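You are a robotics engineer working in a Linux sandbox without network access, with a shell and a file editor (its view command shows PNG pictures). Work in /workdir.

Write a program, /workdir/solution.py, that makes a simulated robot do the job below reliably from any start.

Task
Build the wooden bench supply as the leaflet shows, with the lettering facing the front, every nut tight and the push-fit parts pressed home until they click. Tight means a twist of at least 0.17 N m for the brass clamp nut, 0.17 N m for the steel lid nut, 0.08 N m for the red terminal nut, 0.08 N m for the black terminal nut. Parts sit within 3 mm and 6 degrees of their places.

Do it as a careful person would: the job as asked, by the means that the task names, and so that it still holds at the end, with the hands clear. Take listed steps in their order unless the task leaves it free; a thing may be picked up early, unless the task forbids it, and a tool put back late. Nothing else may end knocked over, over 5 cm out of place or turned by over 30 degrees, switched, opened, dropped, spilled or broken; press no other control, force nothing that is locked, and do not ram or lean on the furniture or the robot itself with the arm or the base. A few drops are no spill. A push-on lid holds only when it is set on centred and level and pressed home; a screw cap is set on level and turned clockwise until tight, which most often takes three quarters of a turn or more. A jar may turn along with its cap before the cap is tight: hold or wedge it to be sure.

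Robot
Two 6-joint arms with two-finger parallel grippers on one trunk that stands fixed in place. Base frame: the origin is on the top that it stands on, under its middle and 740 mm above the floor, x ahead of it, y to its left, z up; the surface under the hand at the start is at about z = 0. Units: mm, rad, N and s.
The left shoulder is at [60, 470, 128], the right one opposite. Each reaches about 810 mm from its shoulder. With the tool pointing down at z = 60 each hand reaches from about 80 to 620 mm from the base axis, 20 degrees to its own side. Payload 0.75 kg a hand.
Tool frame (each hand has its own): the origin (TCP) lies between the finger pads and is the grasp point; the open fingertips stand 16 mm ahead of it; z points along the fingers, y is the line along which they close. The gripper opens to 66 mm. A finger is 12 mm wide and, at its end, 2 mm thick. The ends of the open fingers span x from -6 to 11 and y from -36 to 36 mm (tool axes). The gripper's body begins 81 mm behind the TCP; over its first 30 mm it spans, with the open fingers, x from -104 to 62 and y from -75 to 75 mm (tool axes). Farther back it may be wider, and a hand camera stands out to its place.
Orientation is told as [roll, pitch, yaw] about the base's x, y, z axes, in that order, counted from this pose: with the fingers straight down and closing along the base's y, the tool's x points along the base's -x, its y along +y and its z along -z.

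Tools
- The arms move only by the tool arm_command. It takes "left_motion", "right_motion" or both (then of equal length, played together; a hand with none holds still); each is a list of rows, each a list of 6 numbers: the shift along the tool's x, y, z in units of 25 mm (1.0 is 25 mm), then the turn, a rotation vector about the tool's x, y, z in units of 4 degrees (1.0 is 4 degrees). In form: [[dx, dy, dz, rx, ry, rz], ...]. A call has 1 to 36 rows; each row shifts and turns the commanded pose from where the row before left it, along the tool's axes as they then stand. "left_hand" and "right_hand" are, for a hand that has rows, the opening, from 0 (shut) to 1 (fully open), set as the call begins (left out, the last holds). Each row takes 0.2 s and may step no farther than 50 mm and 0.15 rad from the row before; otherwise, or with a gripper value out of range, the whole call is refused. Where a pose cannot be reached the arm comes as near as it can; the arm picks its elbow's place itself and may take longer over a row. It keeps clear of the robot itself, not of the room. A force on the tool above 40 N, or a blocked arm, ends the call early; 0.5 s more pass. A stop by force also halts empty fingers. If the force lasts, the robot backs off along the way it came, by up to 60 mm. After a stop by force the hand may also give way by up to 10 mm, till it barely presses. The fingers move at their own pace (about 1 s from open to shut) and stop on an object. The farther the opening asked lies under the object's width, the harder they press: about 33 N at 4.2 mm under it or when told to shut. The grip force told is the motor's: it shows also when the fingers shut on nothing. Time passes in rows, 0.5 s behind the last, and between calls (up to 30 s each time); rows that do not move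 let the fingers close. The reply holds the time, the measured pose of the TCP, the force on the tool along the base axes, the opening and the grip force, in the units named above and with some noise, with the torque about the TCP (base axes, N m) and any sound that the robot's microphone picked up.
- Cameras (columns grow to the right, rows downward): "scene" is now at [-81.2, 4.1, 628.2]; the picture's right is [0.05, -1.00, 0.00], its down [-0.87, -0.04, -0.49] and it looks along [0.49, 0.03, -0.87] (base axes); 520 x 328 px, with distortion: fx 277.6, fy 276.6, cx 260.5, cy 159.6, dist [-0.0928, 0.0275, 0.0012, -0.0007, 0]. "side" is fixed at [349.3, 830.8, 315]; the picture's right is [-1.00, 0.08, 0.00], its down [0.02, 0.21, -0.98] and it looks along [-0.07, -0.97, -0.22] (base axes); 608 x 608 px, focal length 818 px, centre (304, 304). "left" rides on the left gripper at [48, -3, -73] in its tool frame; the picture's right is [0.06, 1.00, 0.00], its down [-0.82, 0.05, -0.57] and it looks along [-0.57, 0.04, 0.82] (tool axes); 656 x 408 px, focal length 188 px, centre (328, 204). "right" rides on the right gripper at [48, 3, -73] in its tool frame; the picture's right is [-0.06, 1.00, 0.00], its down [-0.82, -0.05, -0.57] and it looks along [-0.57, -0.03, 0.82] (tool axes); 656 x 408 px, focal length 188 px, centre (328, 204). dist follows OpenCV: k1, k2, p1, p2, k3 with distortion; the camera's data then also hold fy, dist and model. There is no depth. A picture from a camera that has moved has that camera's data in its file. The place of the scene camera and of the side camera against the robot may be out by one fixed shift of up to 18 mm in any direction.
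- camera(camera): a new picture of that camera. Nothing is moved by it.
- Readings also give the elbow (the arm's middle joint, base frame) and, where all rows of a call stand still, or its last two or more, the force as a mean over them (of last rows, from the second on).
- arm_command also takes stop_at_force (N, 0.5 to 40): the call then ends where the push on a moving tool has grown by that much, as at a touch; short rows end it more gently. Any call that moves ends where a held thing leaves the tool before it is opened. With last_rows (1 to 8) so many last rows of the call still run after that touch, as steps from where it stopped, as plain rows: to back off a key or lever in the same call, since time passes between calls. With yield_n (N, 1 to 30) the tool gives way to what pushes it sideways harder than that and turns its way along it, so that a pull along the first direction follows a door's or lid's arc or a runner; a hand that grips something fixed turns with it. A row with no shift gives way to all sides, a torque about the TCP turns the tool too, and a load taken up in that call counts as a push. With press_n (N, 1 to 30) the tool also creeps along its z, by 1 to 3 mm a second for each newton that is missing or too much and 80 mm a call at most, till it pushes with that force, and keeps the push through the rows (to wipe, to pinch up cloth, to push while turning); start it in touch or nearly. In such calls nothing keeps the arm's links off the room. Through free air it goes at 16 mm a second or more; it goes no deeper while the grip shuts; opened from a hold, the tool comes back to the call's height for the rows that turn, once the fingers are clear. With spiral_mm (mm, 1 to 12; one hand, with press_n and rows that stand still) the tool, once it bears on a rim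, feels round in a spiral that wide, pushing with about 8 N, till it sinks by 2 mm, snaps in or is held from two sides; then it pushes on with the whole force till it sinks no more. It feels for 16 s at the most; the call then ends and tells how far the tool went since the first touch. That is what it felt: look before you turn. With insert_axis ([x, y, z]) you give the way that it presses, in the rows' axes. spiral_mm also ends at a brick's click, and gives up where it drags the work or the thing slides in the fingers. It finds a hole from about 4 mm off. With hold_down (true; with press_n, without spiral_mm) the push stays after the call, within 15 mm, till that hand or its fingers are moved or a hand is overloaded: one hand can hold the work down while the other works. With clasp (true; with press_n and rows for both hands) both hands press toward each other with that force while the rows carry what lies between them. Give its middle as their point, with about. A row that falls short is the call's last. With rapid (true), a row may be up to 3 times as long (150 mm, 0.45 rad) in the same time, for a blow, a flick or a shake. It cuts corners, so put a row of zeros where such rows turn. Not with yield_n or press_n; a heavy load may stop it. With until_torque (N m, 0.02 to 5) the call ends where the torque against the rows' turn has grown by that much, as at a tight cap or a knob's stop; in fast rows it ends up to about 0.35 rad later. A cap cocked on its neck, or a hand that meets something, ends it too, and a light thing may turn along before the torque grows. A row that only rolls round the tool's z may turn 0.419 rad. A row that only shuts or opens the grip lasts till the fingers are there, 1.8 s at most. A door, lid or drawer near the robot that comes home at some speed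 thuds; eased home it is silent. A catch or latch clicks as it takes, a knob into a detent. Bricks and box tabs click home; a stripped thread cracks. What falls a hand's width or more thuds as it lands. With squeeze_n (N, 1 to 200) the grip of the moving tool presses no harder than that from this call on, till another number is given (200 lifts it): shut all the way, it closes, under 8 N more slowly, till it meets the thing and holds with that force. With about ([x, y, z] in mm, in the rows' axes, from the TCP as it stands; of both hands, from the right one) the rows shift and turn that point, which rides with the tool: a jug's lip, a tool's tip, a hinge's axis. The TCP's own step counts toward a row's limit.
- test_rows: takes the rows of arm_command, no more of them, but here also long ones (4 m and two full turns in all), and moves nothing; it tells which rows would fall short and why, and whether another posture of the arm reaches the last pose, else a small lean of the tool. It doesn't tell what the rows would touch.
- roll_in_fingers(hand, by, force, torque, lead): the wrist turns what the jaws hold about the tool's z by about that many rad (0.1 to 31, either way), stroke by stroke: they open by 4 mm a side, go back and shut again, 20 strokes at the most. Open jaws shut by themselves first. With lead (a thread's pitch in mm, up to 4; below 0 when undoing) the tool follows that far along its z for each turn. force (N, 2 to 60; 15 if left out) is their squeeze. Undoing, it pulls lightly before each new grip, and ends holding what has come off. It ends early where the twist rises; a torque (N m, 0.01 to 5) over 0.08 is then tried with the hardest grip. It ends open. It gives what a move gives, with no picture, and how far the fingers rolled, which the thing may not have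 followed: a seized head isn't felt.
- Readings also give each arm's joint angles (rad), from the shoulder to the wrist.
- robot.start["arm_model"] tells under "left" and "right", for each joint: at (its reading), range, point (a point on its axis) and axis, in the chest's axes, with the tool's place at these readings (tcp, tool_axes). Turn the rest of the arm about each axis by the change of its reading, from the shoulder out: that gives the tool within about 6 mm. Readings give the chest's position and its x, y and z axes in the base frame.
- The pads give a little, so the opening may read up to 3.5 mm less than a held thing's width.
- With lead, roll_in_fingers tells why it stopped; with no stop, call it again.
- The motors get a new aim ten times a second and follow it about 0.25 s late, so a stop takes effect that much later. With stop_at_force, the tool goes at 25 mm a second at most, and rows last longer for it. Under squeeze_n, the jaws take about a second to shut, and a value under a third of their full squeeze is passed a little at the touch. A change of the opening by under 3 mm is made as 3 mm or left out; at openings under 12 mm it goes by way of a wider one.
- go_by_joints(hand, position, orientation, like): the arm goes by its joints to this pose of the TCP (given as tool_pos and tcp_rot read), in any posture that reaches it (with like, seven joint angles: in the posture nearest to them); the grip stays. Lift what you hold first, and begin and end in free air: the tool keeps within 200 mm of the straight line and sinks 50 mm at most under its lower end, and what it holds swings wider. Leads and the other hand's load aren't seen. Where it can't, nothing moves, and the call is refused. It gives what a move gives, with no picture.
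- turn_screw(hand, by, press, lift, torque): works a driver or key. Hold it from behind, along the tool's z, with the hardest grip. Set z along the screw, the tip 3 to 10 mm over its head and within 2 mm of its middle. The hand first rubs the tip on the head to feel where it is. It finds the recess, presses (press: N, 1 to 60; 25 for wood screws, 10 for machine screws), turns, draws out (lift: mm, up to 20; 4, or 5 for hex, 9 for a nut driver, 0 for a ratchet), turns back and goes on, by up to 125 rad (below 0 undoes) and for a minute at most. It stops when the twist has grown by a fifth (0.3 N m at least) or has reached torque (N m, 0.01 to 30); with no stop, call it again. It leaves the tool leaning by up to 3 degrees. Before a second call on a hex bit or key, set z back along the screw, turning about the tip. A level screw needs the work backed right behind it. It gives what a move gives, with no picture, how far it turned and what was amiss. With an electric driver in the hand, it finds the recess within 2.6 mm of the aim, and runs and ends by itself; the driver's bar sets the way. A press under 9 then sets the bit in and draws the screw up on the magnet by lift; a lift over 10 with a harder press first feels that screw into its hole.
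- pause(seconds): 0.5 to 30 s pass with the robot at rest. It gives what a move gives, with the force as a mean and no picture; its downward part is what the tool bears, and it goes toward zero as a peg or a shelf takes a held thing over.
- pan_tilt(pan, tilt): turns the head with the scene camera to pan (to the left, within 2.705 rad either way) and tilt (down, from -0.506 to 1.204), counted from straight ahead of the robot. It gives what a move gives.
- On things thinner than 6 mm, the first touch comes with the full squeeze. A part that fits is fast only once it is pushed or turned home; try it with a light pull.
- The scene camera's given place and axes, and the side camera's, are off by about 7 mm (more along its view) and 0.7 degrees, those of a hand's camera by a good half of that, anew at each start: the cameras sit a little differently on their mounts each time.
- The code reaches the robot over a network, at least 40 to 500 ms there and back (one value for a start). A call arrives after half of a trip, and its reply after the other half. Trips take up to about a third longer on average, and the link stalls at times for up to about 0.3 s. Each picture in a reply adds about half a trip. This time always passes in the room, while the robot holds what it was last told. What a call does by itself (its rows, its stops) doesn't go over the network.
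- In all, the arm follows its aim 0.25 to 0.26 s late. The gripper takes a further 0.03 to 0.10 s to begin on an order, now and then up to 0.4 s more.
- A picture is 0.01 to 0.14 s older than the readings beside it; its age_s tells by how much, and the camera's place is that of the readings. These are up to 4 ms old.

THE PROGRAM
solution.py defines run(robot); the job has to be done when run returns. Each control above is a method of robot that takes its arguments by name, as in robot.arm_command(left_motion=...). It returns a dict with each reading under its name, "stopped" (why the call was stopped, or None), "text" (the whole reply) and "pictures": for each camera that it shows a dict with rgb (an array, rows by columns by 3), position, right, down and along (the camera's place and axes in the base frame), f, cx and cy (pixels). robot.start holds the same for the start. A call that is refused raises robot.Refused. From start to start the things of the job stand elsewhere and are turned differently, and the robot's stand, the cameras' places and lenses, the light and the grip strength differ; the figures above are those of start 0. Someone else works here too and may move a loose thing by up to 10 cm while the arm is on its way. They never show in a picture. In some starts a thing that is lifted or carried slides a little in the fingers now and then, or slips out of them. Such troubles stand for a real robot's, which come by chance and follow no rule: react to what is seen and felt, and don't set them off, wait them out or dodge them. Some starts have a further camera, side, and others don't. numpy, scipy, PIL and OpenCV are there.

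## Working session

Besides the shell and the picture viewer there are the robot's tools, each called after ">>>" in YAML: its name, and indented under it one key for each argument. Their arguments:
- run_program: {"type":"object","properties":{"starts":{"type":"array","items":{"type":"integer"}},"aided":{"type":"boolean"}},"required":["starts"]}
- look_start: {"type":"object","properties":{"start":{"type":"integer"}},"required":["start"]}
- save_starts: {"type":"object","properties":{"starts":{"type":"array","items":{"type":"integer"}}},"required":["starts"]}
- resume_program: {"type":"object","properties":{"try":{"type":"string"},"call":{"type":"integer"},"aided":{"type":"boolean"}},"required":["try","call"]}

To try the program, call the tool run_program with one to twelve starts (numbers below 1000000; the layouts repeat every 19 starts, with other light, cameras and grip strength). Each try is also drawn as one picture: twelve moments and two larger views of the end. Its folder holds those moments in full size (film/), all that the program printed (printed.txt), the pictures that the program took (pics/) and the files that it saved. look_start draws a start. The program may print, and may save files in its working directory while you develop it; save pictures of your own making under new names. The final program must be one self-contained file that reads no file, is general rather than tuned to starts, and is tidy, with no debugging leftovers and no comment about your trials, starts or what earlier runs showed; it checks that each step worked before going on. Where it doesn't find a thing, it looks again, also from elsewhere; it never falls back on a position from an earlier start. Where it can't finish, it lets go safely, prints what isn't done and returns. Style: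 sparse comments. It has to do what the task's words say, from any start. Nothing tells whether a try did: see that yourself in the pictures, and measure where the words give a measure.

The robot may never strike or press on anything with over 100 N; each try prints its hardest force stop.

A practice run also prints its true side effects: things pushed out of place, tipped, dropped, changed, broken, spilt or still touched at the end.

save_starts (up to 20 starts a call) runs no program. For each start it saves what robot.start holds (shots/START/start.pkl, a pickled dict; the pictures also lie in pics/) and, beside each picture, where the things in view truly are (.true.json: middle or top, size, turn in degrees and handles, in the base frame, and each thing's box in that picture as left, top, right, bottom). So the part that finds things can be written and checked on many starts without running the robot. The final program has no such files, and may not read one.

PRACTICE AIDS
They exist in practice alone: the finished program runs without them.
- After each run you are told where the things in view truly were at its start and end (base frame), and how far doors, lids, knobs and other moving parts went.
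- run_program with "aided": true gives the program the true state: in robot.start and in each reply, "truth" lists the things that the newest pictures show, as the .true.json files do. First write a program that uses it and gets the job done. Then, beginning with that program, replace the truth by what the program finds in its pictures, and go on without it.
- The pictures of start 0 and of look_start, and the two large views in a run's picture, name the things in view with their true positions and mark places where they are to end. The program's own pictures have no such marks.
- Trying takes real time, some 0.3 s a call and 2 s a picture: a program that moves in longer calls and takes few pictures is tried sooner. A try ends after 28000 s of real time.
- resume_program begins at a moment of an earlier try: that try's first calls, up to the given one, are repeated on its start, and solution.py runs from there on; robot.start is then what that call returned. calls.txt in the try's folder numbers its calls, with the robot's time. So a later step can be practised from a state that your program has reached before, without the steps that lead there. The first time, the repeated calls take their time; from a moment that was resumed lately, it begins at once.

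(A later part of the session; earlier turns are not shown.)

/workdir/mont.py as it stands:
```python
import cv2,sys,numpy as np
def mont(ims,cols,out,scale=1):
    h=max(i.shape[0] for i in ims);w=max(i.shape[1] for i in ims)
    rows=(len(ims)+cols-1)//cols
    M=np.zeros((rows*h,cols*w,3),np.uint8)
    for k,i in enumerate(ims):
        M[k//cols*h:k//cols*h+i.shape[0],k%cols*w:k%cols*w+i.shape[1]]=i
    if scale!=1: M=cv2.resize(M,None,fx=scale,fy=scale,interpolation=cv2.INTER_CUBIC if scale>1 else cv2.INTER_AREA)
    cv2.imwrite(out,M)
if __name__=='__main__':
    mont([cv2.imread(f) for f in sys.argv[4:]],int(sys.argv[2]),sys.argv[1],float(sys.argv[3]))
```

View /workdir/v/m1.png

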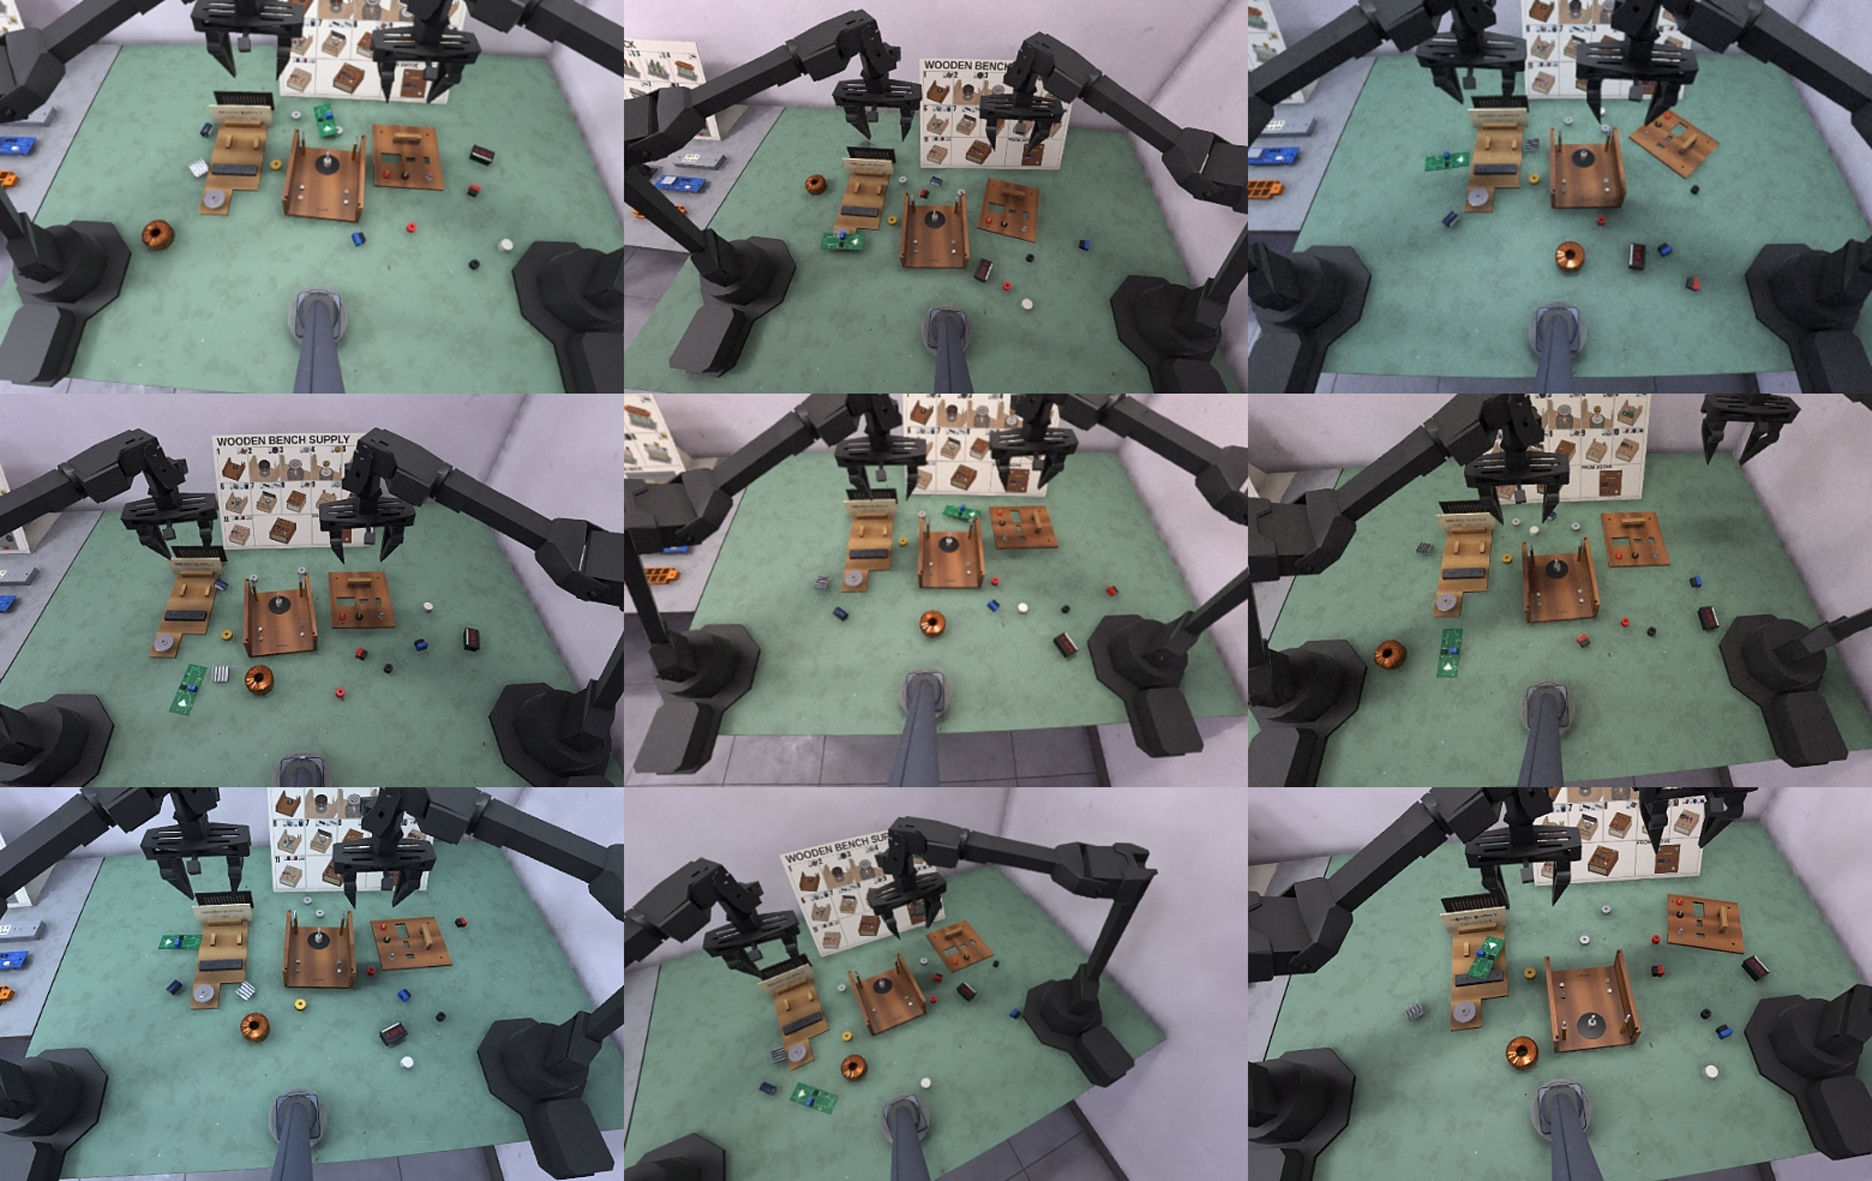

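View /workdir/v/m2.png

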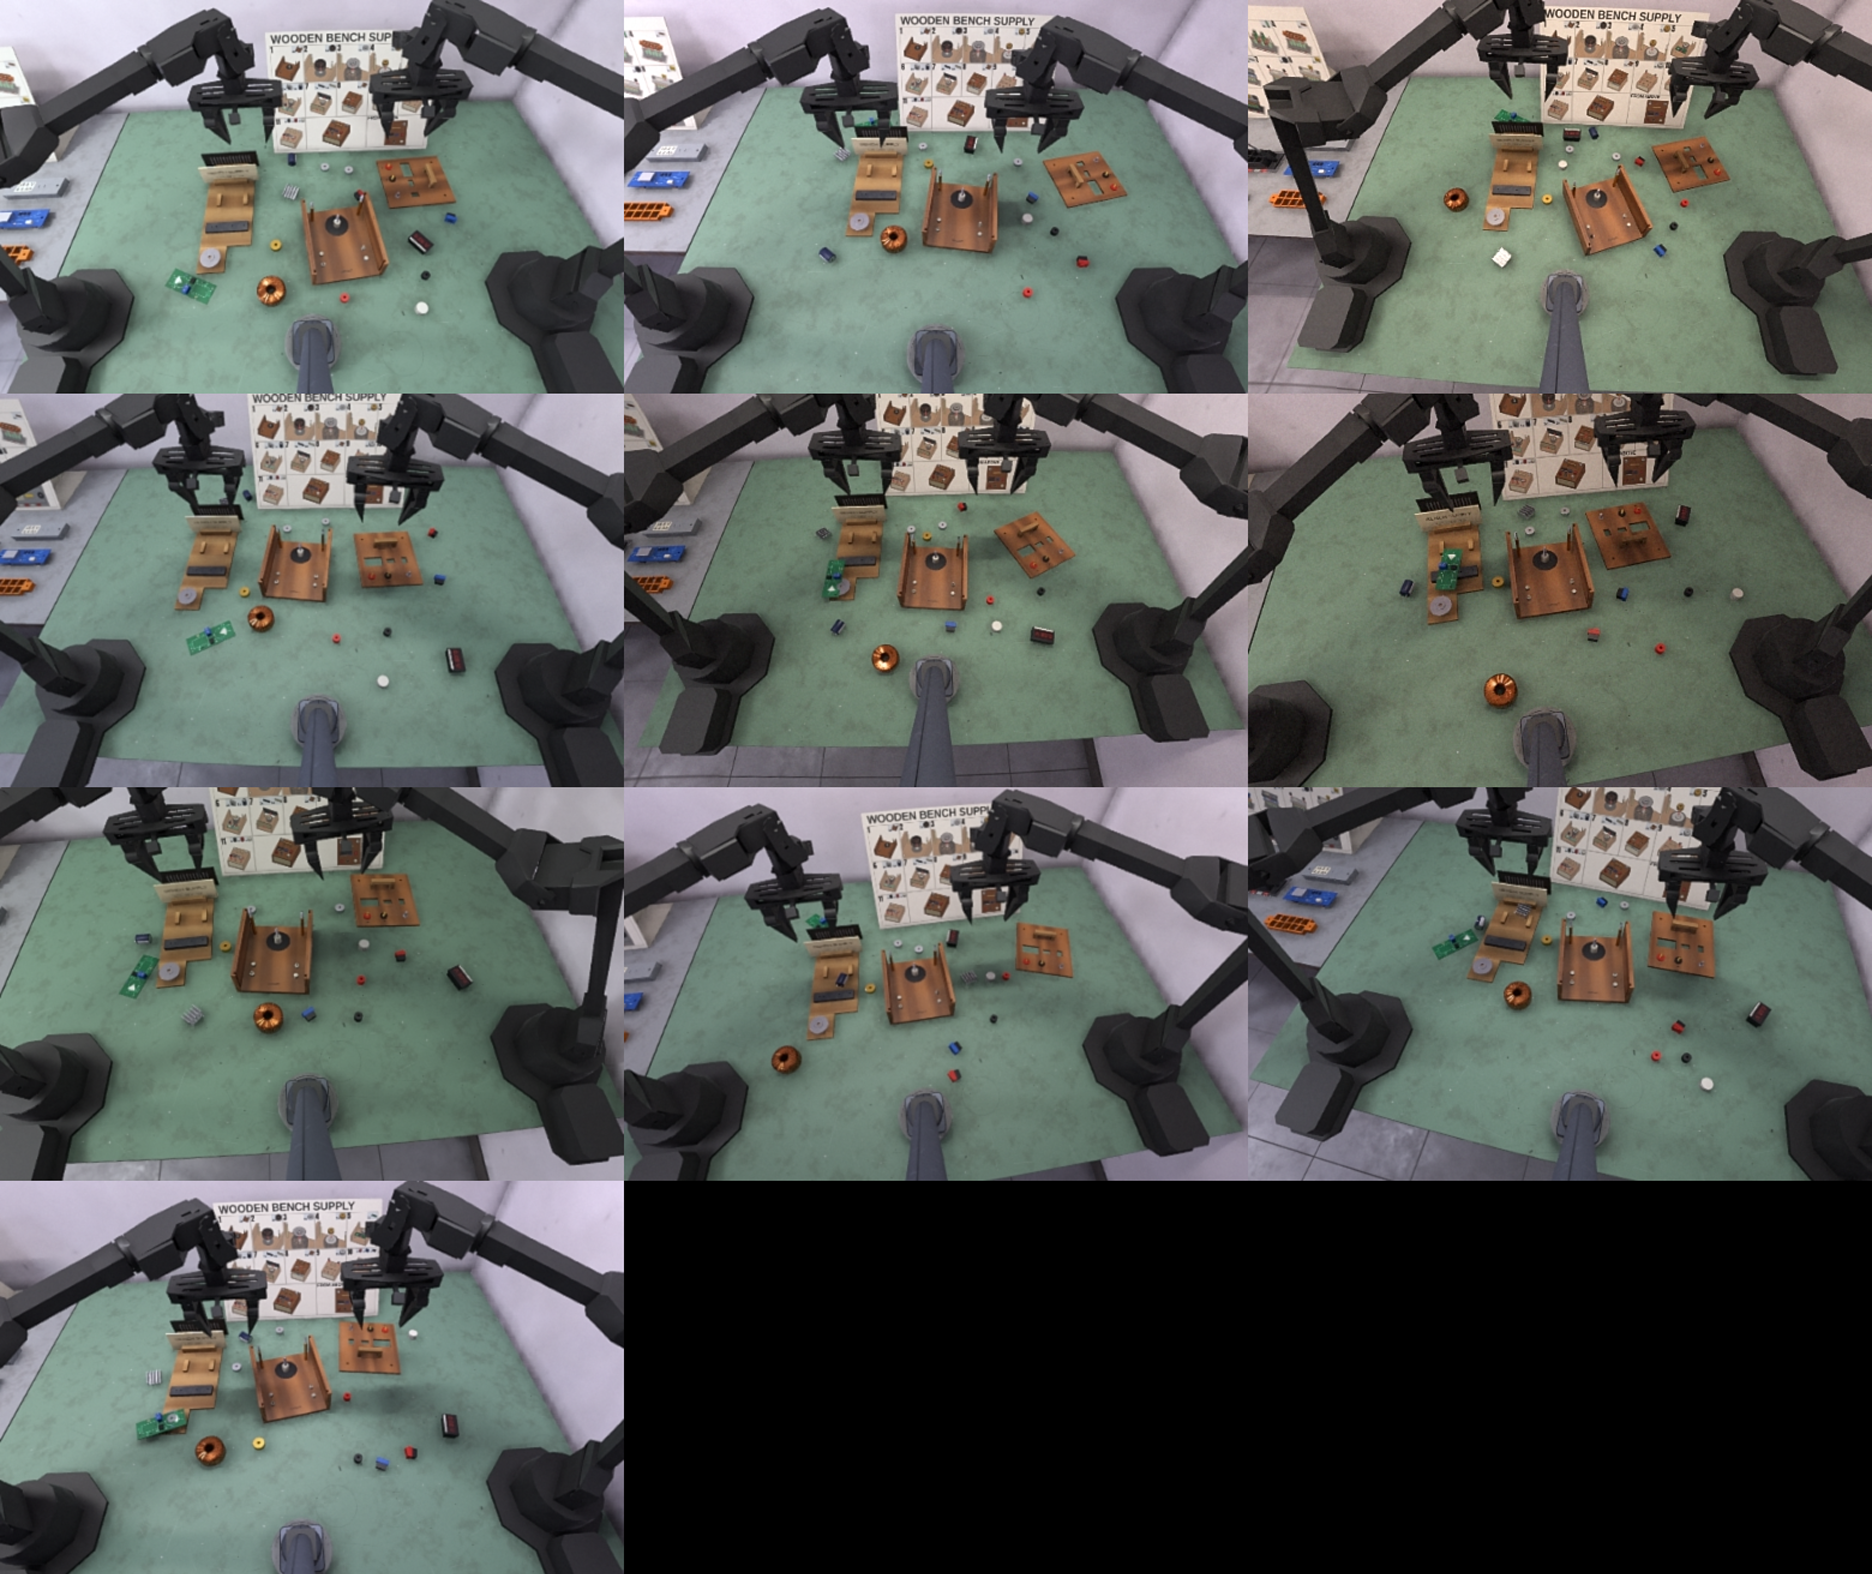

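```bash
cd /workdir; cat > solution.py <<'E'
import numpy as np, time, os, sys, pickle
from scipy.spatial.transform import Rotation as Rot
R0=np.diag([-1.,1,-1])
def pose(r,h):
    return np.array(r[h+'_tool_pos'],float), Rot.from_euler('xyz',r[h+'_tcp_rot']).as_matrix()@R0
def rows(p0,Ra,p1,Rb,step=40,astep=0.14):
    rv=Rot.from_matrix(Ra.T@Rb).as_rotvec()
    n=int(max(1,np.ceil(np.linalg.norm(p1-p0)/step),np.ceil(np.linalg.norm(rv)/astep)))
    out=[];R=Ra
    for i in range(n):
        out.append(list(R.T@(p1-p0)/n/25)+list(rv/n/np.radians(4)))
        R=R@Rot.from_rotvec(rv/n).as_matrix()
    return out
def ori(r,p,y): return Rot.from_euler('xyz',[r,p,y],degrees=True).as_matrix()@R0
def run(robot):
    print(os.getcwd(), os.path.exists('/workdir/mont.py'), sys.version, os.cpu_count())
    print([a for a in dir(robot) if not a.startswith('_')])
    r=robot.start
    cmd={h:pose(r,h) for h in('left','right')}
    def go(h,p,R,**k):
        p=np.array(p,float)
        t=time.time()
        r=robot.arm_command(**{h+'_motion':rows(*cmd[h],p,R)},**k)
        cmd[h]=(p,R)
        print(h,p,'->',r[h+'_tool_pos'],r[h+'_tcp_rot'],r['stopped'],list(r['pictures']),round(time.time()-t,2),r['time_s'])
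        return r
    r=go('right',[250,-300,250],ori(0,0,0))
    print(r['text']); print(r.keys())
    for p,pit in [([480,80,230],-20),([480,-60,230],-20),([470,80,150],-20),([470,-60,150],-20),([450,0,100],-20),([540,80,260],-20),([540,-60,260],-20)]:
        r=go('left',p,ori(0,pit,0))
        t=time.time();c=robot.camera(camera='left');print('cam',time.time()-t,list(c['pictures']))
    print(c['text'])
    r=go('left',[250,300,250],ori(0,0,0))
    r=robot.pan_tilt(pan=0,tilt=0.7); print(r['text'],list(r['pictures']))
    c=robot.camera(camera='scene')
    print(robot.test_rows(left_motion=[[0,0,4,0,0,0]]))
E
```

```text
(no output)
```

>>> run_program:
  starts: [0]
  aided: true

```text
start 0: the program ran to its end; ended at 17 s after 19 calls; force stops 0; side effects: none; picture: runs/003_start0/film.png
truly, at the start (base frame, mm): plywood supply case middle [278.0, -5.0, 46.0], turned -94.0 degrees; ring transformer middle [138.0, 317.0, 15.0], turned -79.0 degrees; steel clamp disc middle [223.0, 221.0, 18.0], turned -90.0 degrees; green regulator board middle [450.0, 2.0, 17.0], turned 12.0 degrees; cream front panel middle [433.0, 193.0, 36.0], turned -90.0 degrees; black back panel middle [478.0, 193.0, 36.0], turned -90.0 degrees; plywood supply lid middle [360.0, -185.0, 17.0], turned -91.0 degrees; brass clamp nut middle [314.0, 103.0, 8.0], turned -92.0 degrees; blue smoothing capacitor middle [403.0, 278.0, 11.0], turned 75.0 degrees; finned heat sink middle [303.0, 274.0, 9.0], turned -49.0 degrees; steel lid nut middle [459.0, 71.0, 8.0], turned -81.0 degrees; steel lid nut middle [416.0, -30.0, 8.0], turned -125.0 degrees; black panel voltmeter middle [363.0, -355.0, 12.0], turned -114.0 degrees; red rocker switch middle [273.0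, -322.0, 8.0], turned 151.0 degrees; blue charging outlet middle [154.0, -74.0, 8.0], turned -159.0 degrees; white voltage knob middle [150.0, -363.0, 9.0], turned 122.0 degrees
truly, at the end (base frame, mm): plywood supply case middle [278.0, -5.0, 46.0], turned -94.0 degrees; ring transformer middle [138.0, 317.0, 15.0], turned -79.0 degrees; steel clamp disc middle [223.0, 221.0, 18.0], turned -90.0 degrees; green regulator board middle [450.0, 2.0, 17.0], turned 12.0 degrees; cream front panel middle [433.0, 193.0, 36.0], turned -90.0 degrees; black back panel middle [478.0, 193.0, 36.0], turned -90.0 degrees; plywood supply lid middle [360.0, -185.0, 17.0], turned -91.0 degrees; brass clamp nut middle [314.0, 103.0, 8.0], turned -92.0 degrees; blue smoothing capacitor middle [403.0, 278.0, 11.0], turned 75.0 degrees; finned heat sink middle [303.0, 274.0, 9.0], turned -49.0 degrees; steel lid nut middle [459.0, 71.0, 8.0], turned -81.0 degrees; steel lid nut middle [416.0, -30.0, 8.0], turned -125.0 degrees; black panel voltmeter middle [363.0, -355.0, 12.0], turned -114.0 degrees; red rocker switch middle [273.0, -322.0, 8.0], turned 151.0 degrees; blue charging outlet middle [154.0, -74.0, 8.0], turned -159.0 degrees; white voltage knob middle [150.0, -363.0, 9.0], turned 122.0 degrees
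s: [[1.0, 0.0, 0.0], [0.0, 1.0, 0.0], [0.0, 0.0, 1.0]]
head pan, tilt: [0.002, 0.698] []
{'stopped': None, 'text': 'every row is in reach', 'every row is in reach': '', 'truth': [{'name': 'plywood supply case', 'centre': [278.0, -5.0, 46.0], 'size': [150.0, 170.0, 92.0], 'yaw': -94.0, 'tilt': 0, 'foot_top_z': [0.0, 92.0]}, {'name': 'ring transformer', 'centre': [138.0, 317.0, 15.0], 'size': [57.0, 56.0, 30.0], 'yaw': -79.0, 'tilt': 0, 'foot_top_z': [0.0, 30.0]}, {'name': 'steel clamp disc', 'centre': [223.0, 221.0, 18.0], 'size': [44.0, 42.0, 4.0], 'yaw': -90.0, 'tilt': 0, 'foot_top_z': [16.0, 20.0]}, {'name': 'green regulator board', 'centre': [450.0, 2.0, 17.0], 'size': [104.0, 42.0, 16.0], 'yaw': 12.0, 'tilt': 12, 'foot_top_z': [0.0, 34.0]}, {'name': 'cream front panel', 'centre': [433.0, 193.0, 36.0], 'size': [139.0, 3.0, 60.0], 'yaw': -90.0, 'tilt': 0, 'foot_top_z': [6.0, 66.0]}, {'name': 'black back panel', 'centre': [478.0, 193.0, 36.0], 'size': [139.0, 3.0, 60.0], 'yaw': -90.0, 'tilt': 0, 'foot_top_z': [6.0, 66.0]}, {'name': 'plywood supply lid', 'centre': [360.0, -185.0, 17.0], 'size': [150.0, 170.0, 34.0], 'yaw': -91.0, 'tilt': 0, 'foot_top_z': [0.0, 34.0]}, {'name': 'brass clamp nut', 'centre': [314.0, 103.0, 8.0], 'size': [24.0, 23.0, 16.0], 'yaw': -92.0, 'tilt': 0, 'foot_top_z': [0.0, 16.0]}, {'name': 'blue smoothing capacitor', 'centre': [403.0, 278.0, 11.0], 'size': [22.0, 21.0, 35.0], 'yaw': 75.0, 'tilt': 90, 'foot_top_z': [0.0, 21.0]}, {'name': 'finned heat sink', 'centre': [303.0, 274.0, 9.0], 'size': [32.0, 18.0, 35.0], 'yaw': -49.0, 'tilt': 103, 'foot_top_z': [-4.0, 22.0]}, {'name': 'steel lid nut', 'centre': [459.0, 71.0, 8.0], 'size': [22.0, 21.0, 15.0], 'yaw': -81.0, 'tilt': 0, 'foot_top_z': [0.0, 15.0]}, {'name': 'steel lid nut', 'centre': [416.0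, -30.0, 8.0], 'size': [22.0, 21.0, 15.0], 'yaw': -125.0, 'tilt': 0, 'foot_top_z': [0.0, 15.0]}, {'name': 'black panel voltmeter', 'centre': [363.0, -355.0, 12.0], 'size': [49.0, 30.0, 23.0], 'yaw': -114.0, 'tilt': 0, 'foot_top_z': [0.0, 23.0]}, {'name': 'red rocker switch', 'centre': [273.0, -322.0, 8.0], 'size': [16.0, 22.0, 24.0], 'yaw': 151.0, 'tilt': 82, 'foot_top_z': [-2.0, 18.0]}, {'name': 'blue charging outlet', 'centre': [154.0, -74.0, 8.0], 'size': [24.0, 16.0, 21.0], 'yaw': -159.0, 'tilt': 79, 'foot_top_z': [-2.0, 17.0]}, {'name': 'white voltage knob', 'centre': [150.0, -363.0, 9.0], 'size': [22.0, 22.0, 17.0], 'yaw': 122.0, 'tilt': 0, 'foot_top_z': [0.0, 17.0]}], 'pictures': {}}
```

```bash
cd /workdir; ls runs/003_start0 runs/003_start0/*/; cut -c1-400 runs/003_start0/printed.txt | head -90; cut -c1-300 runs/003_start0/calls.txt | head -5
```

```text
runs/003_start0:
calls.txt
film
film.png
pics
printed.txt
solution.py

runs/003_start0/film/:
00_0s.png
01_0s.png
02_6s.png
03_6s.png
04_11s.png
05_11s.png
06_17s.png
07_17s.png
08_17s.png
09_17s.png
10_17s.png
11_17s.png

runs/003_start0/pics/:
000_left.json
000_left.png
000_right.json
000_right.png
000_scene.json
000_scene.png
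000_side.json
000_side.png
003_left.json
003_left.png
005_left.json
005_left.png
008_left.json
008_left.png
010_left.json
010_left.png
012_left.json
012_left.png
014_left.json
014_left.png
017_left.json
017_left.png
021_scene.json
021_scene.png
/workdir/runs/003_start0 True 3.13.15 (main, Aug  5 2026, 12:25:43) [GCC 15.3.0] 2
['Refused', 'start']
right [ 250. -300.  250.] -> [250.2, -297.0, 249.7] [0.004, 0.0, -0.005] None [] 0.65 1.6
time_s: 1.6
left_tool_pos: [334.4, 116.0, 257.2]
left_tcp_rot: [0.017, 0.01, -0.005]
left_ft_force: [1.6, -2.2, 1.4]
left_wrist_torque: [0.02, 0.06, 0.0]
left_finger_gap: 66.0
left_grip_force: 0.2
left_joint angles: [0.913, 0.353, 0.0, 0.99, -0.002, 1.82, 0.906]
left_elbow: [158.2, 344.2, 389.0]
right_tool_pos: [250.2, -297.0, 249.7]
right_tcp_rot: [0.004, 0.0, -0.005]
right_ft_force: [2.4, 3.4, 2.3]
right_wrist_torque: [0.06, -0.08, -0.06]
right_finger_gap: 66.0
right_grip_force: 0.1
right_joint angles: [0.737, -0.337, 0.0, 1.845, 0.003, 1.63, 0.74]
right_elbow: [28.0, -498.9, 430.9]
right joints allow a turn about the tool's z of: [2.269, -3.665]
chest position: [0.0, 0.1, 128.1]
chest axes: [[1.0, 0.0, 0.0], [0.0, 1.0, 0.0], [0.0, 0.0, 1.0]]
head pan, tilt: [0.051, 1.056]
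dict_keys(['stopped', 'text', 'time_s', 'left_tool_pos', 'left_tcp_rot', 'left_ft_force', 'left_wrist_torque', 'left_finger_gap', 'left_grip_force', 'left_joint angles', 'left_elbow', 'right_tool_pos', 'right_tcp_rot', 'right_ft_force', 'right_wrist_torque', 'right_finger_gap', 'right_grip_force', 'right_joint angles', 'right_elbow', "right joints allow a turn about the tool's z of", 'chest positi
left [480.  80. 230.] -> [476.8, 78.6, 230.3] [-0.002, -0.339, 0.004] None [] 0.57 3.0
cam 0.3819749355316162 ['left']
left [480. -60. 230.] -> [481.0, 74.3, 229.9] [-0.004, -0.342, 0.012] None [] 0.37 4.0
cam 0.3007228374481201 ['left']
left [470.  80. 150.] -> [469.4, 209.8, 142.0] [0.004, -0.331, 0.009] None [] 0.73 5.8
cam 0.4190676212310791 ['left']
left [470. -60. 150.] -> [467.5, 73.2, 148.3] [0.0, -0.34, -0.002] None [] 0.62 7.4
cam 0.3220090866088867 ['left']
left [450.   0. 100.] -> [448.9, 129.0, 90.9] [0.009, -0.335, -0.007] None [] 0.55 8.7
cam 0.3086738586425781 ['left']
left [540.  80. 260.] -> [537.6, 211.7, 258.8] [-0.009, -0.344, 0.009] None [] 0.82 10.8
cam 0.3244059085845947 ['left']
left [540. -60. 260.] -> [538.3, 159.1, 259.8] [-0.007, -0.344, -0.002] None [] 0.51 12.0
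cam 0.29143285751342773 ['left']
taken
left [250. 300. 250.] -> [251.0, 519.6, 244.9] [-0.019, -0.005, 0.005] None [] 1.38 15.6
time_s: 16.9
left_tool_pos: [250.5, 519.5, 244.7]
left_tcp_rot: [-0.019, -0.004, 0.004]
left_ft_force: [3.6, 0.4, 1.9]
left_wrist_torque: [0.03, -0.05, 0.06]
left_finger_gap: 66.0
left_grip_force: 0.0
left_joint angles: [-0.274, -0.534, 0.0, 2.012, 0.019, 1.665, -0.271]
left_elbow: [-38.0, 442.8, 417.0]
right_tool_pos: [248.1, -299.5, 249.1]
right_tcp_rot: [0.007, -0.002, 0.003]
right_ft_force: [0.2, 1.3, 1.3]
right_wrist_torque: [-0.03, 0.0, -0.07]
right_finger_gap: 66.0
right_grip_force: 0.0
right_joint angles: [0.733, -0.349, 0.0, 1.859, 0.003, 1.628, 0.73]
right_elbow: [25.0, -501.1, 430.2]
chest position: [0.0, 0.1, 128.1]
chest axes: [[1.0, 0.0, 0.0], [0.0, 1.0, 0.0], [0.0, 0.0, 1.0]]
head pan, tilt: [0.002, 0.698] []
{'stopped': None, 'text': 'every row is in reach', 'every row is in reach': '', 'truth': [{'name': 'plywood supply case', 'centre': [278.0, -5.0, 46.0], 'size': [150.0, 170.0, 92.0], 'yaw': -94.0, 'tilt': 0, 'foot_top_z': [0.0, 92.0]}, {'name': 'ring transformer', 'centre': [138.0, 317.0, 15.0], 'size': [57.0, 56.0, 30.0], 'yaw': -79.0, 'tilt': 0, 'foot_top_z': [0.0, 30.0]}, {'name': 'steel clamp 
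1 1.6 s arm_command
2 3.0 s arm_command
3 3.1 s camera
4 4.0 s arm_command
5 4.1 s camera
```

```bash
cd /workdir; cat > up.py <<'E'
import cv2,sys
# up.py out scale rot in [x0 y0 x1 y1]
im=cv2.imread(sys.argv[4])
if len(sys.argv)>5:
    x0,y0,x1,y1=map(int,sys.argv[5:9]); im=im[y0:y1,x0:x1]
if sys.argv[3]=='1': im=im[::-1,::-1]
s=float(sys.argv[2])
cv2.imwrite(sys.argv[1],cv2.resize(im,None,fx=s,fy=s,interpolation=cv2.INTER_CUBIC))
E
python3 - <<'E'
import cv2
from mont import mont
mont([cv2.imread(f'runs/003_start0/pics/{n}_left.png')[::-1,::-1] for n in ['003','010','012','017']],2,'v/a.png',1.4)
E
```

```text
(no output)
```

View /workdir/v/a.png

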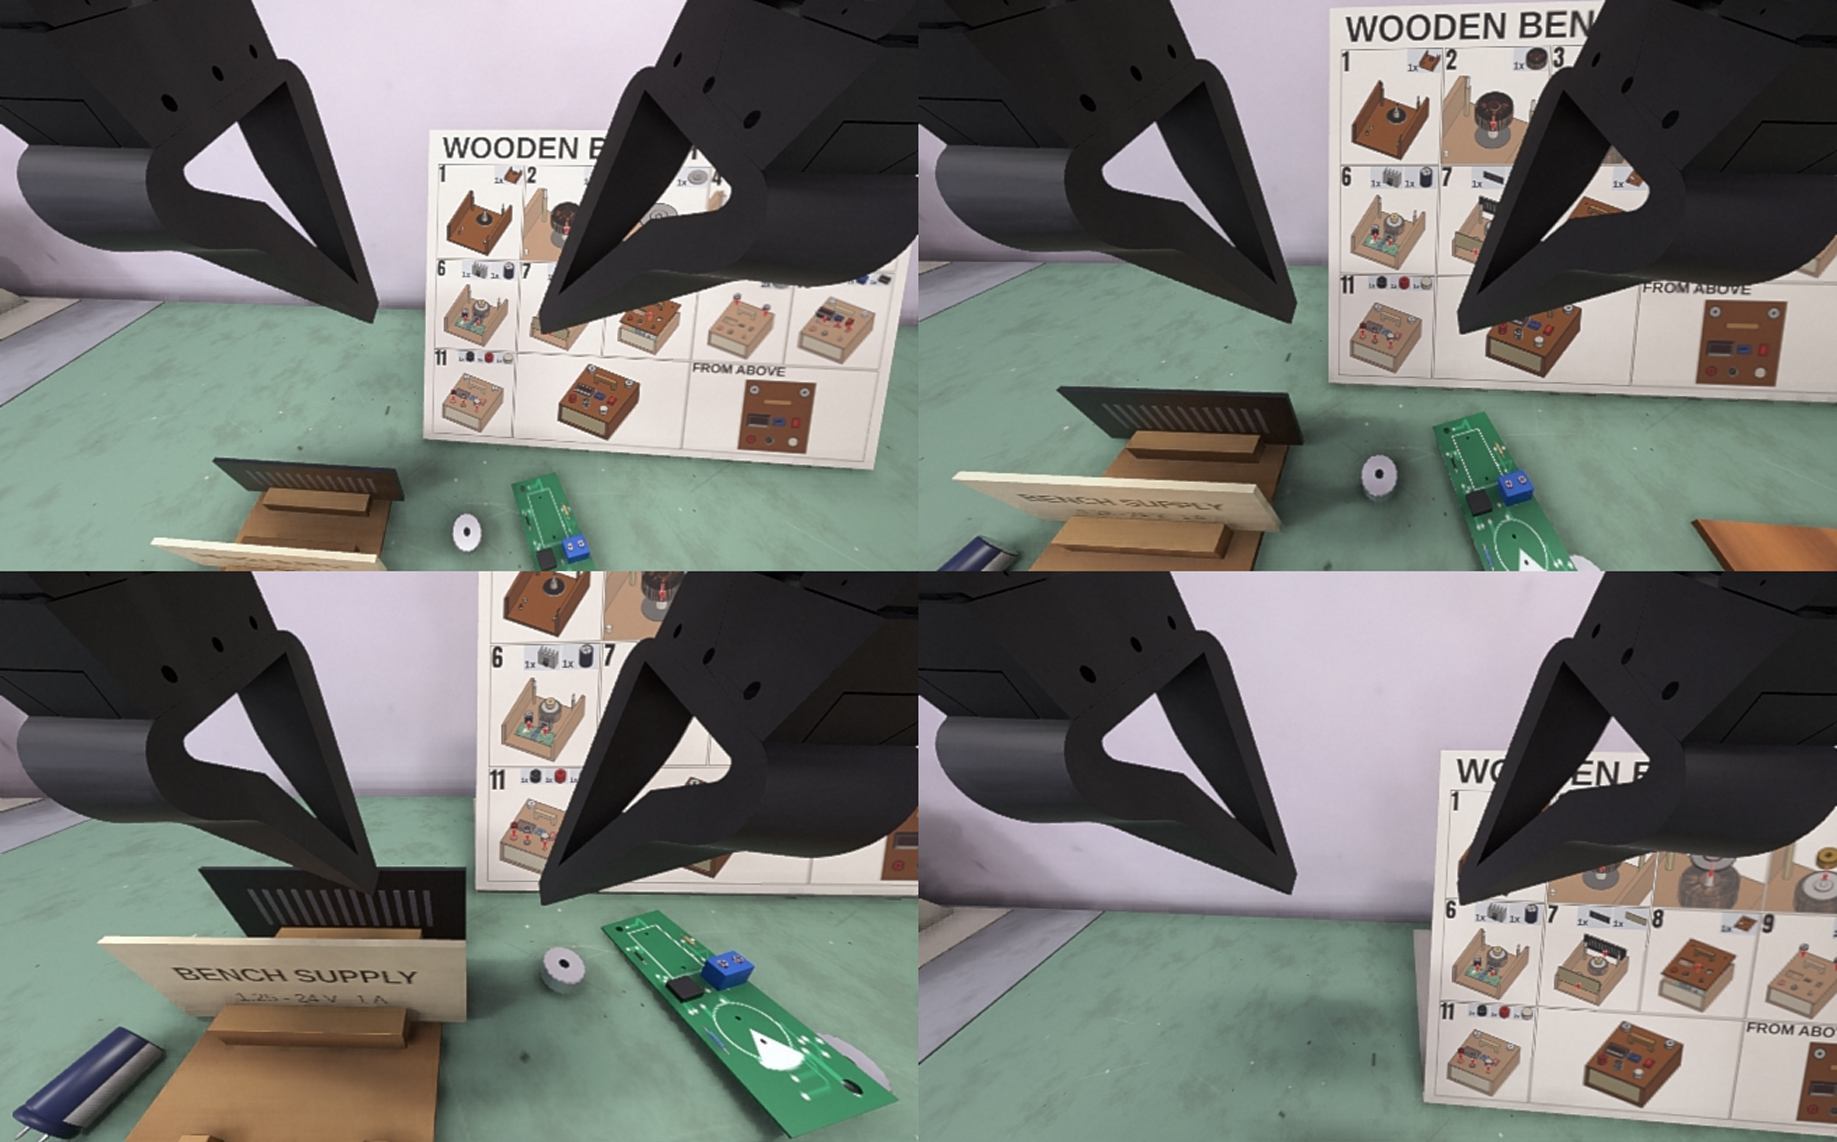

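```bash
cd /workdir; cat > geo.py <<'E'
import json,numpy as np,cv2
def load(f):
    c=json.load(open(f.replace('.png','.json')))
    c['rgb']=cv2.imread(f.replace('.json','.png'))[:,:,::-1]
    return c
def ray(c,u,v):
    return np.array(c['right'])*(u-c['cx'])/c['f']+np.array(c['down'])*(v-c['cy'])/c['f']+np.array(c['along'])
def onz(c,u,v,z=0):
    d=ray(c,u,v);p=np.array(c['position']);return p+d*(z-p[2])/d[2]
E
python3 -c "
from geo import *
c=load('runs/003_start0/pics/003_left.png')
f=lambda x,y:(655-x/1.4,407-y/1.4)
print(onz(c,*f(424,437)),onz(c,*f(873,468)))
c=load('runs/003_start0/pics/000_side.png')
import numpy as np
for uv in [(48,470),(0,180),(120,345)]:
    d=ray(c,*uv);p=np.array(c['position']);print(p+d*(110-p[1])/d[1])
"
```

```text
[534.59338704 111.14541394   0.        ] [ 536.4873268  -325.41730661    0.        ]
[531.00407685 110.           2.64076311]
[553.51429606 110.         268.00101011]
[459.81405053 110.         120.62130283]
```

```bash
cd /workdir; python3 - <<'E'
s=open('solution.py').read()
s=s[:s.index("    r=go('right',[250")]
s+='''
    go('left',[250,400,250],ori(0,0,0))
    go('right',[420,-100,260],ori(0,-55,0))
    n=np.array([-.906,0,.42]);u=np.array([.42,0,.906])
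    for t in [255,170,100]:
        for y in [65,-20,-105,-190,-275]:
            p=np.array([535,y,0])+u*t+n*45
            r=go('right',p,ori(0,-55 if t>120 else -35,0))
            if r['stopped']: print(r['text']); return
            robot.camera(camera='right')
'''
open('solution.py','w').write(s)
E
```

```text
(no output)
```

>>> run_program:
  starts: [0]

```text
start 0: the program ran to its end; ended at 28 s after 32 calls; force stops 0; side effects: none; picture: runs/004_start0/film.png
truly, at the start (base frame, mm): plywood supply case middle [278.0, -5.0, 46.0], turned -94.0 degrees; ring transformer middle [138.0, 317.0, 15.0], turned -79.0 degrees; steel clamp disc middle [223.0, 221.0, 18.0], turned -90.0 degrees; green regulator board middle [450.0, 2.0, 17.0], turned 12.0 degrees; cream front panel middle [433.0, 193.0, 36.0], turned -90.0 degrees; black back panel middle [478.0, 193.0, 36.0], turned -90.0 degrees; plywood supply lid middle [360.0, -185.0, 17.0], turned -91.0 degrees; brass clamp nut middle [314.0, 103.0, 8.0], turned -92.0 degrees; blue smoothing capacitor middle [403.0, 278.0, 11.0], turned 75.0 degrees; finned heat sink middle [303.0, 274.0, 9.0], turned -49.0 degrees; steel lid nut middle [459.0, 71.0, 8.0], turned -81.0 degrees; steel lid nut middle [416.0, -30.0, 8.0], turned -125.0 degrees; black panel voltmeter middle [363.0, -355.0, 12.0], turned -114.0 degrees; red rocker switch middle [273.0, -322.0, 8.0], turned 151.0 degrees; blue charging outlet middle [154.0, -74.0, 8.0], turned -159.0 degrees; white voltage knob middle [150.0, -363.0, 9.0], turned 122.0 degrees
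truly, at the end (base frame, mm): plywood supply case middle [278.0, -5.0, 46.0], turned -94.0 degrees; ring transformer middle [138.0, 317.0, 15.0], turned -79.0 degrees; steel clamp disc middle [223.0, 221.0, 18.0], turned -90.0 degrees; green regulator board middle [450.0, 2.0, 17.0], turned 12.0 degrees; cream front panel middle [433.0, 193.0, 36.0], turned -90.0 degrees; black back panel middle [478.0, 193.0, 36.0], turned -90.0 degrees; plywood supply lid middle [360.0, -185.0, 17.0], turned -91.0 degrees; brass clamp nut middle [314.0, 103.0, 8.0], turned -92.0 degrees; blue smoothing capacitor middle [403.0, 278.0, 11.0], turned 75.0 degrees; finned heat sink middle [303.0, 274.0, 9.0], turned -49.0 degrees; steel lid nut middle [459.0, 71.0, 8.0], turned -81.0 degrees; steel lid nut middle [416.0, -30.0, 8.0], turned -125.0 degrees; black panel voltmeter middle [363.0, -355.0, 12.0], turned -114.0 degrees; red rocker switch middle [273.0, -322.0, 8.0], turned 151.0 degrees; blue charging outlet middle [154.0, -74.0, 8.0], turned -159.0 degrees; white voltage knob middle [150.0, -363.0, 9.0], turned 122.0 degrees
/workdir/runs/004_start0 True 3.13.15 (main, Aug  5 2026, 12:25:43) [GCC 15.3.0] 2
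['Refused', 'start']
left [250. 400. 250.] -> [251.0, 398.4, 250.9] [-0.01, -0.004, 0.005] None [] 0.93 2.2
right [ 420. -100.  260.] -> [420.4, -101.5, 261.0] [0.014, -0.951, -0.016] None [] 0.85 4.2
right [601.33  65.   249.93] -> [522.4, -1.5, 259.7] [0.026, -0.964, -0.019] None [] 0.72 5.9
right [601.33 -20.   249.93] -> [525.4, -85.7, 242.8] [-0.018, -0.943, 0.016] None [] 0.63 7.5
right [ 601.33 -105.    249.93] -> [526.4, -171.0, 245.1] [0.005, -0.942, -0.007] None [] 0.52 8.8
right [ 601.33 -190.    249.93] -> [527.7, -256.6, 246.5] [0.012, -0.946, -0.014] None [] 0.53 10.1
right [ 601.33 -275.    249.93] -> [527.6, -342.0, 246.8] [0.019, -0.944, -0.019] None [] 0.52 11.5
right [565.63  65.   172.92] -> [488.4, -6.0, 174.9] [0.005, -0.956, -0.003] None [] 1.0 14.0
right [565.63 -20.   172.92] -> [488.5, -85.5, 166.6] [-0.017, -0.946, 0.014] None [] 0.55 15.3
right [ 565.63 -105.    172.92] -> [489.6, -171.6, 169.4] [-0.005, -0.948, 0.005] None [] 0.52 16.7
right [ 565.63 -190.    172.92] -> [489.6, -256.3, 171.2] [0.019, -0.948, -0.021] None [] 0.53 18.0
right [ 565.63 -275.    172.92] -> [489.7, -341.2, 171.4] [0.022, -0.951, -0.021] None [] 0.54 19.4
right [536.23  65.   109.5 ] -> [459.5, -4.2, 113.2] [0.003, -0.611, -0.003] None [] 1.08 22.1
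right [536.23 -20.   109.5 ] -> [458.8, -85.7, 103.1] [-0.011, -0.599, 0.009] None [] 0.53 23.5
right [ 536.23 -105.    109.5 ] -> [459.5, -170.7, 105.8] [0.005, -0.597, -0.01] None [] 0.53 24.8
right [ 536.23 -190.    109.5 ] -> [460.1, -256.9, 108.5] [0.009, -0.6, -0.009] None [] 0.54 26.1
right [ 536.23 -275.    109.5 ] -> [459.7, -340.2, 108.7] [0.014, -0.6, -0.01] None [] 0.53 27.5
```

```bash
cd /workdir; ls runs/004_start0/pics/*right.png; python3 - <<'E'
import cv2,glob
from mont import mont
fs=sorted(glob.glob('runs/004_start0/pics/*right.png'))[1:]
mont([cv2.imread(f)[::-1,::-1][130:] for f in fs],3,'v/a.png',1)
E
```

```text
runs/004_start0/pics/000_right.png
runs/004_start0/pics/005_right.png
runs/004_start0/pics/007_right.png
runs/004_start0/pics/009_right.png
runs/004_start0/pics/011_right.png
runs/004_start0/pics/014_right.png
runs/004_start0/pics/016_right.png
runs/004_start0/pics/018_right.png
runs/004_start0/pics/021_right.png
runs/004_start0/pics/023_right.png
runs/004_start0/pics/025_right.png
runs/004_start0/pics/028_right.png
runs/004_start0/pics/030_right.png
runs/004_start0/pics/032_right.png
runs/004_start0/pics/034_right.png
runs/004_start0/pics/037_right.png
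```

View /workdir/v/a.png

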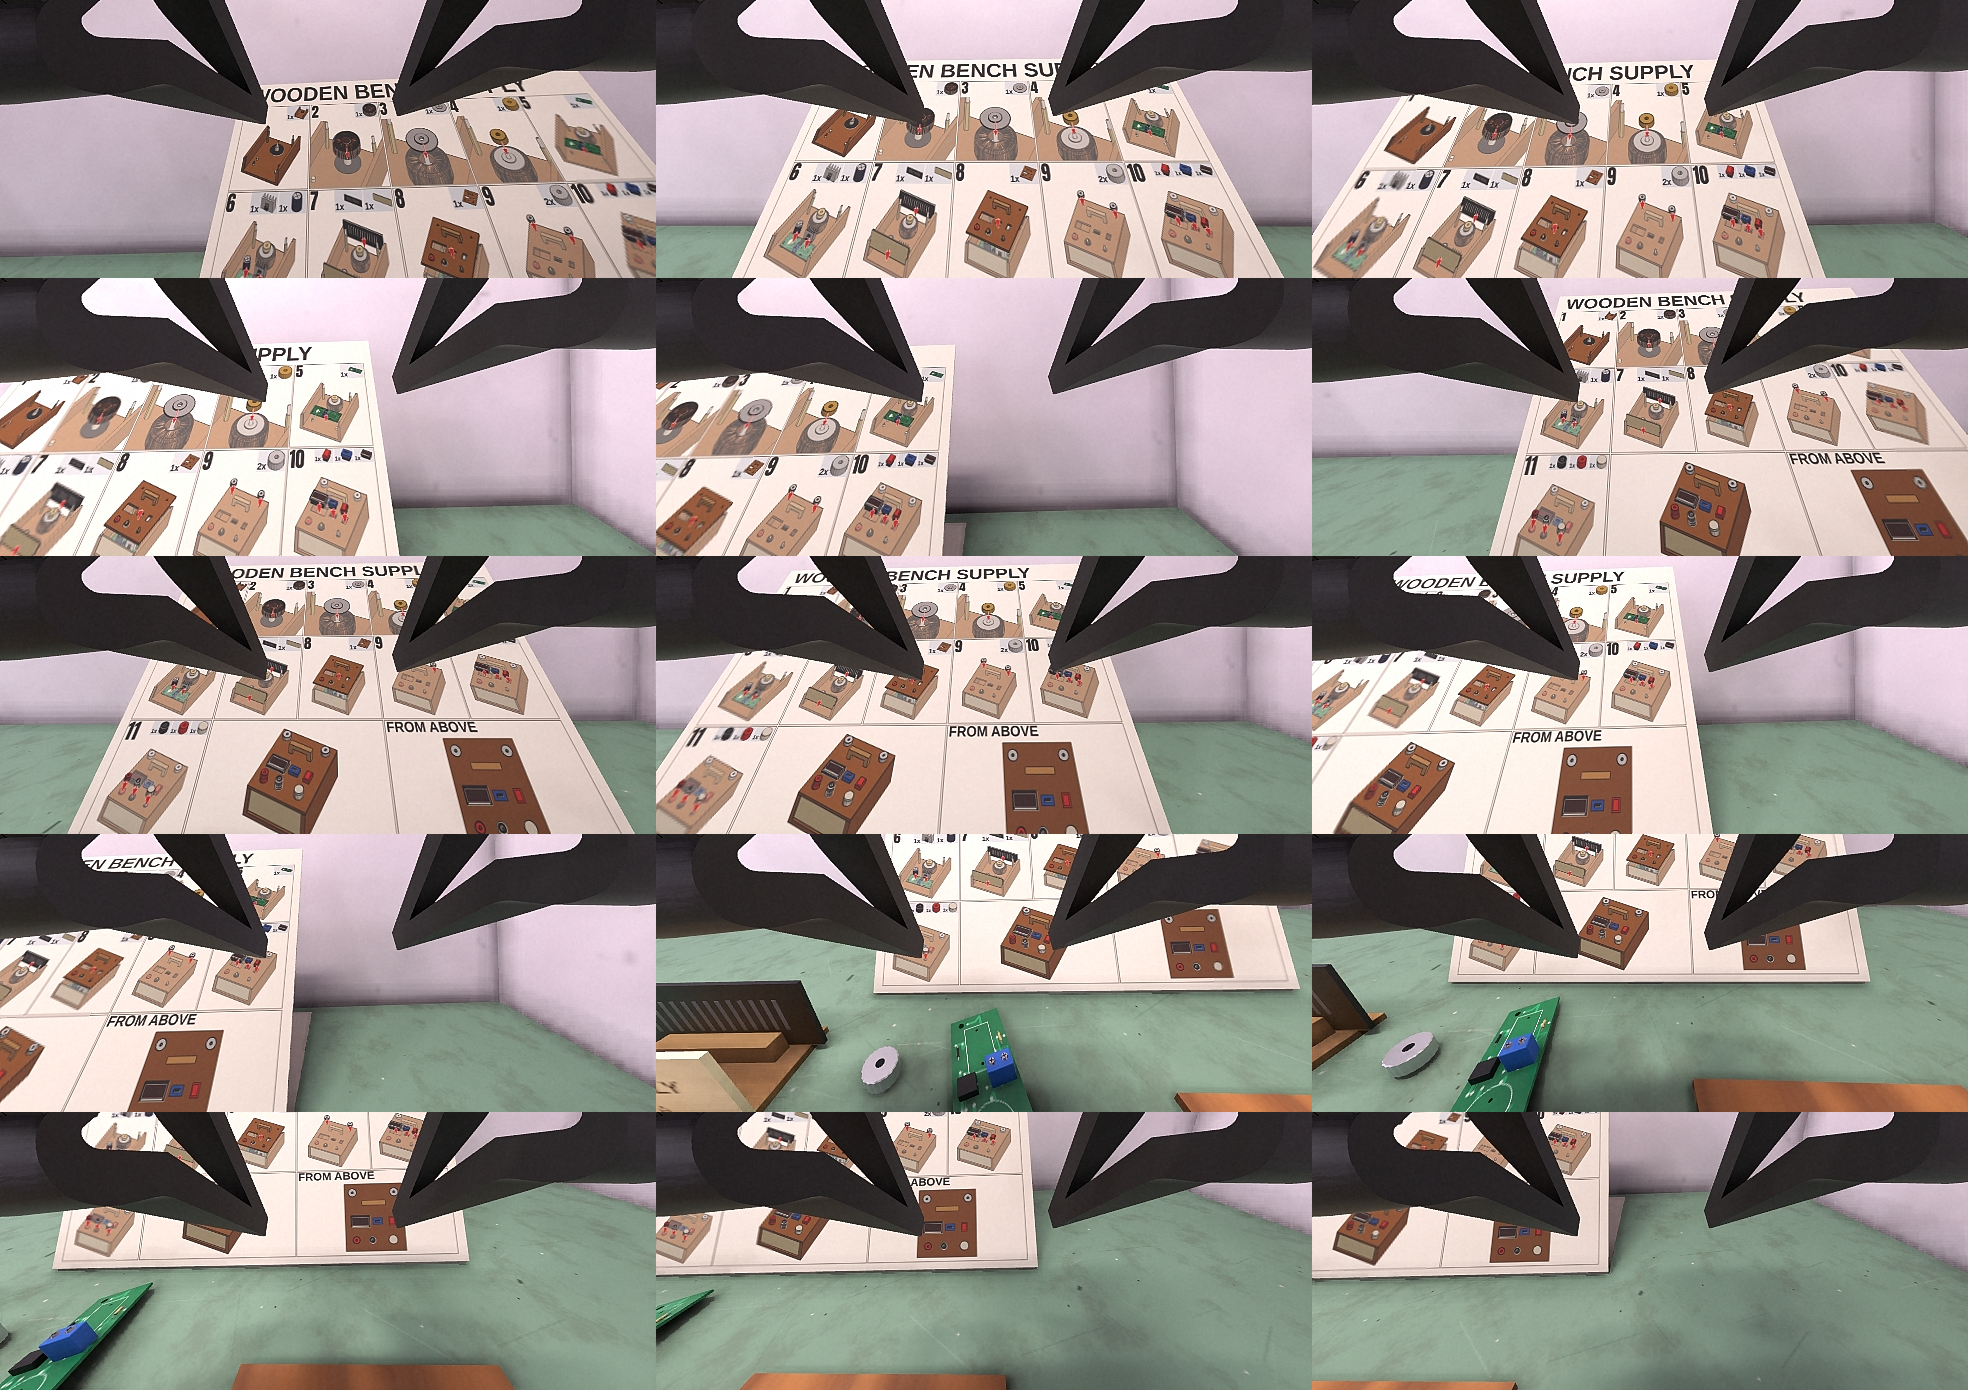

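```bash
cd /workdir; cat >> geo.py <<'E'
def tri(obs):
    A=np.zeros((3,3));b=np.zeros(3)
    for c,u,v in obs:
        d=ray(c,u,v);d/=np.linalg.norm(d);M=np.eye(3)-np.outer(d,d);A+=M;b+=M@np.array(c['position'])
    return np.linalg.solve(A,b)
E
python3 -c "
from geo import *
L=lambda n:load(f'runs/004_start0/pics/{n}_right.png')
f=lambda x,y:(655-x%656,407-(y%278+130))
print(tri([(L('011'),*f(370,341)),(L('009'),*f(1762,62)),(L('014'),*f(954,345))]))
print(tri([(L('032'),*f(468,1262)),(L('034'),*f(1037,1268)),(L('037'),*f(1609,1271))]))
print(tri([(L('028'),*f(875,992)),(L('030'),*f(1450,981)),(L('032'),*f(54,1267))]))
"
```

```text
[ 646.7266241  -313.16126888  254.41458649]
[ 5.19103278e+02 -3.08807585e+02  6.01571472e-02]
[544.31460046 111.33741832  -0.62020567]
```

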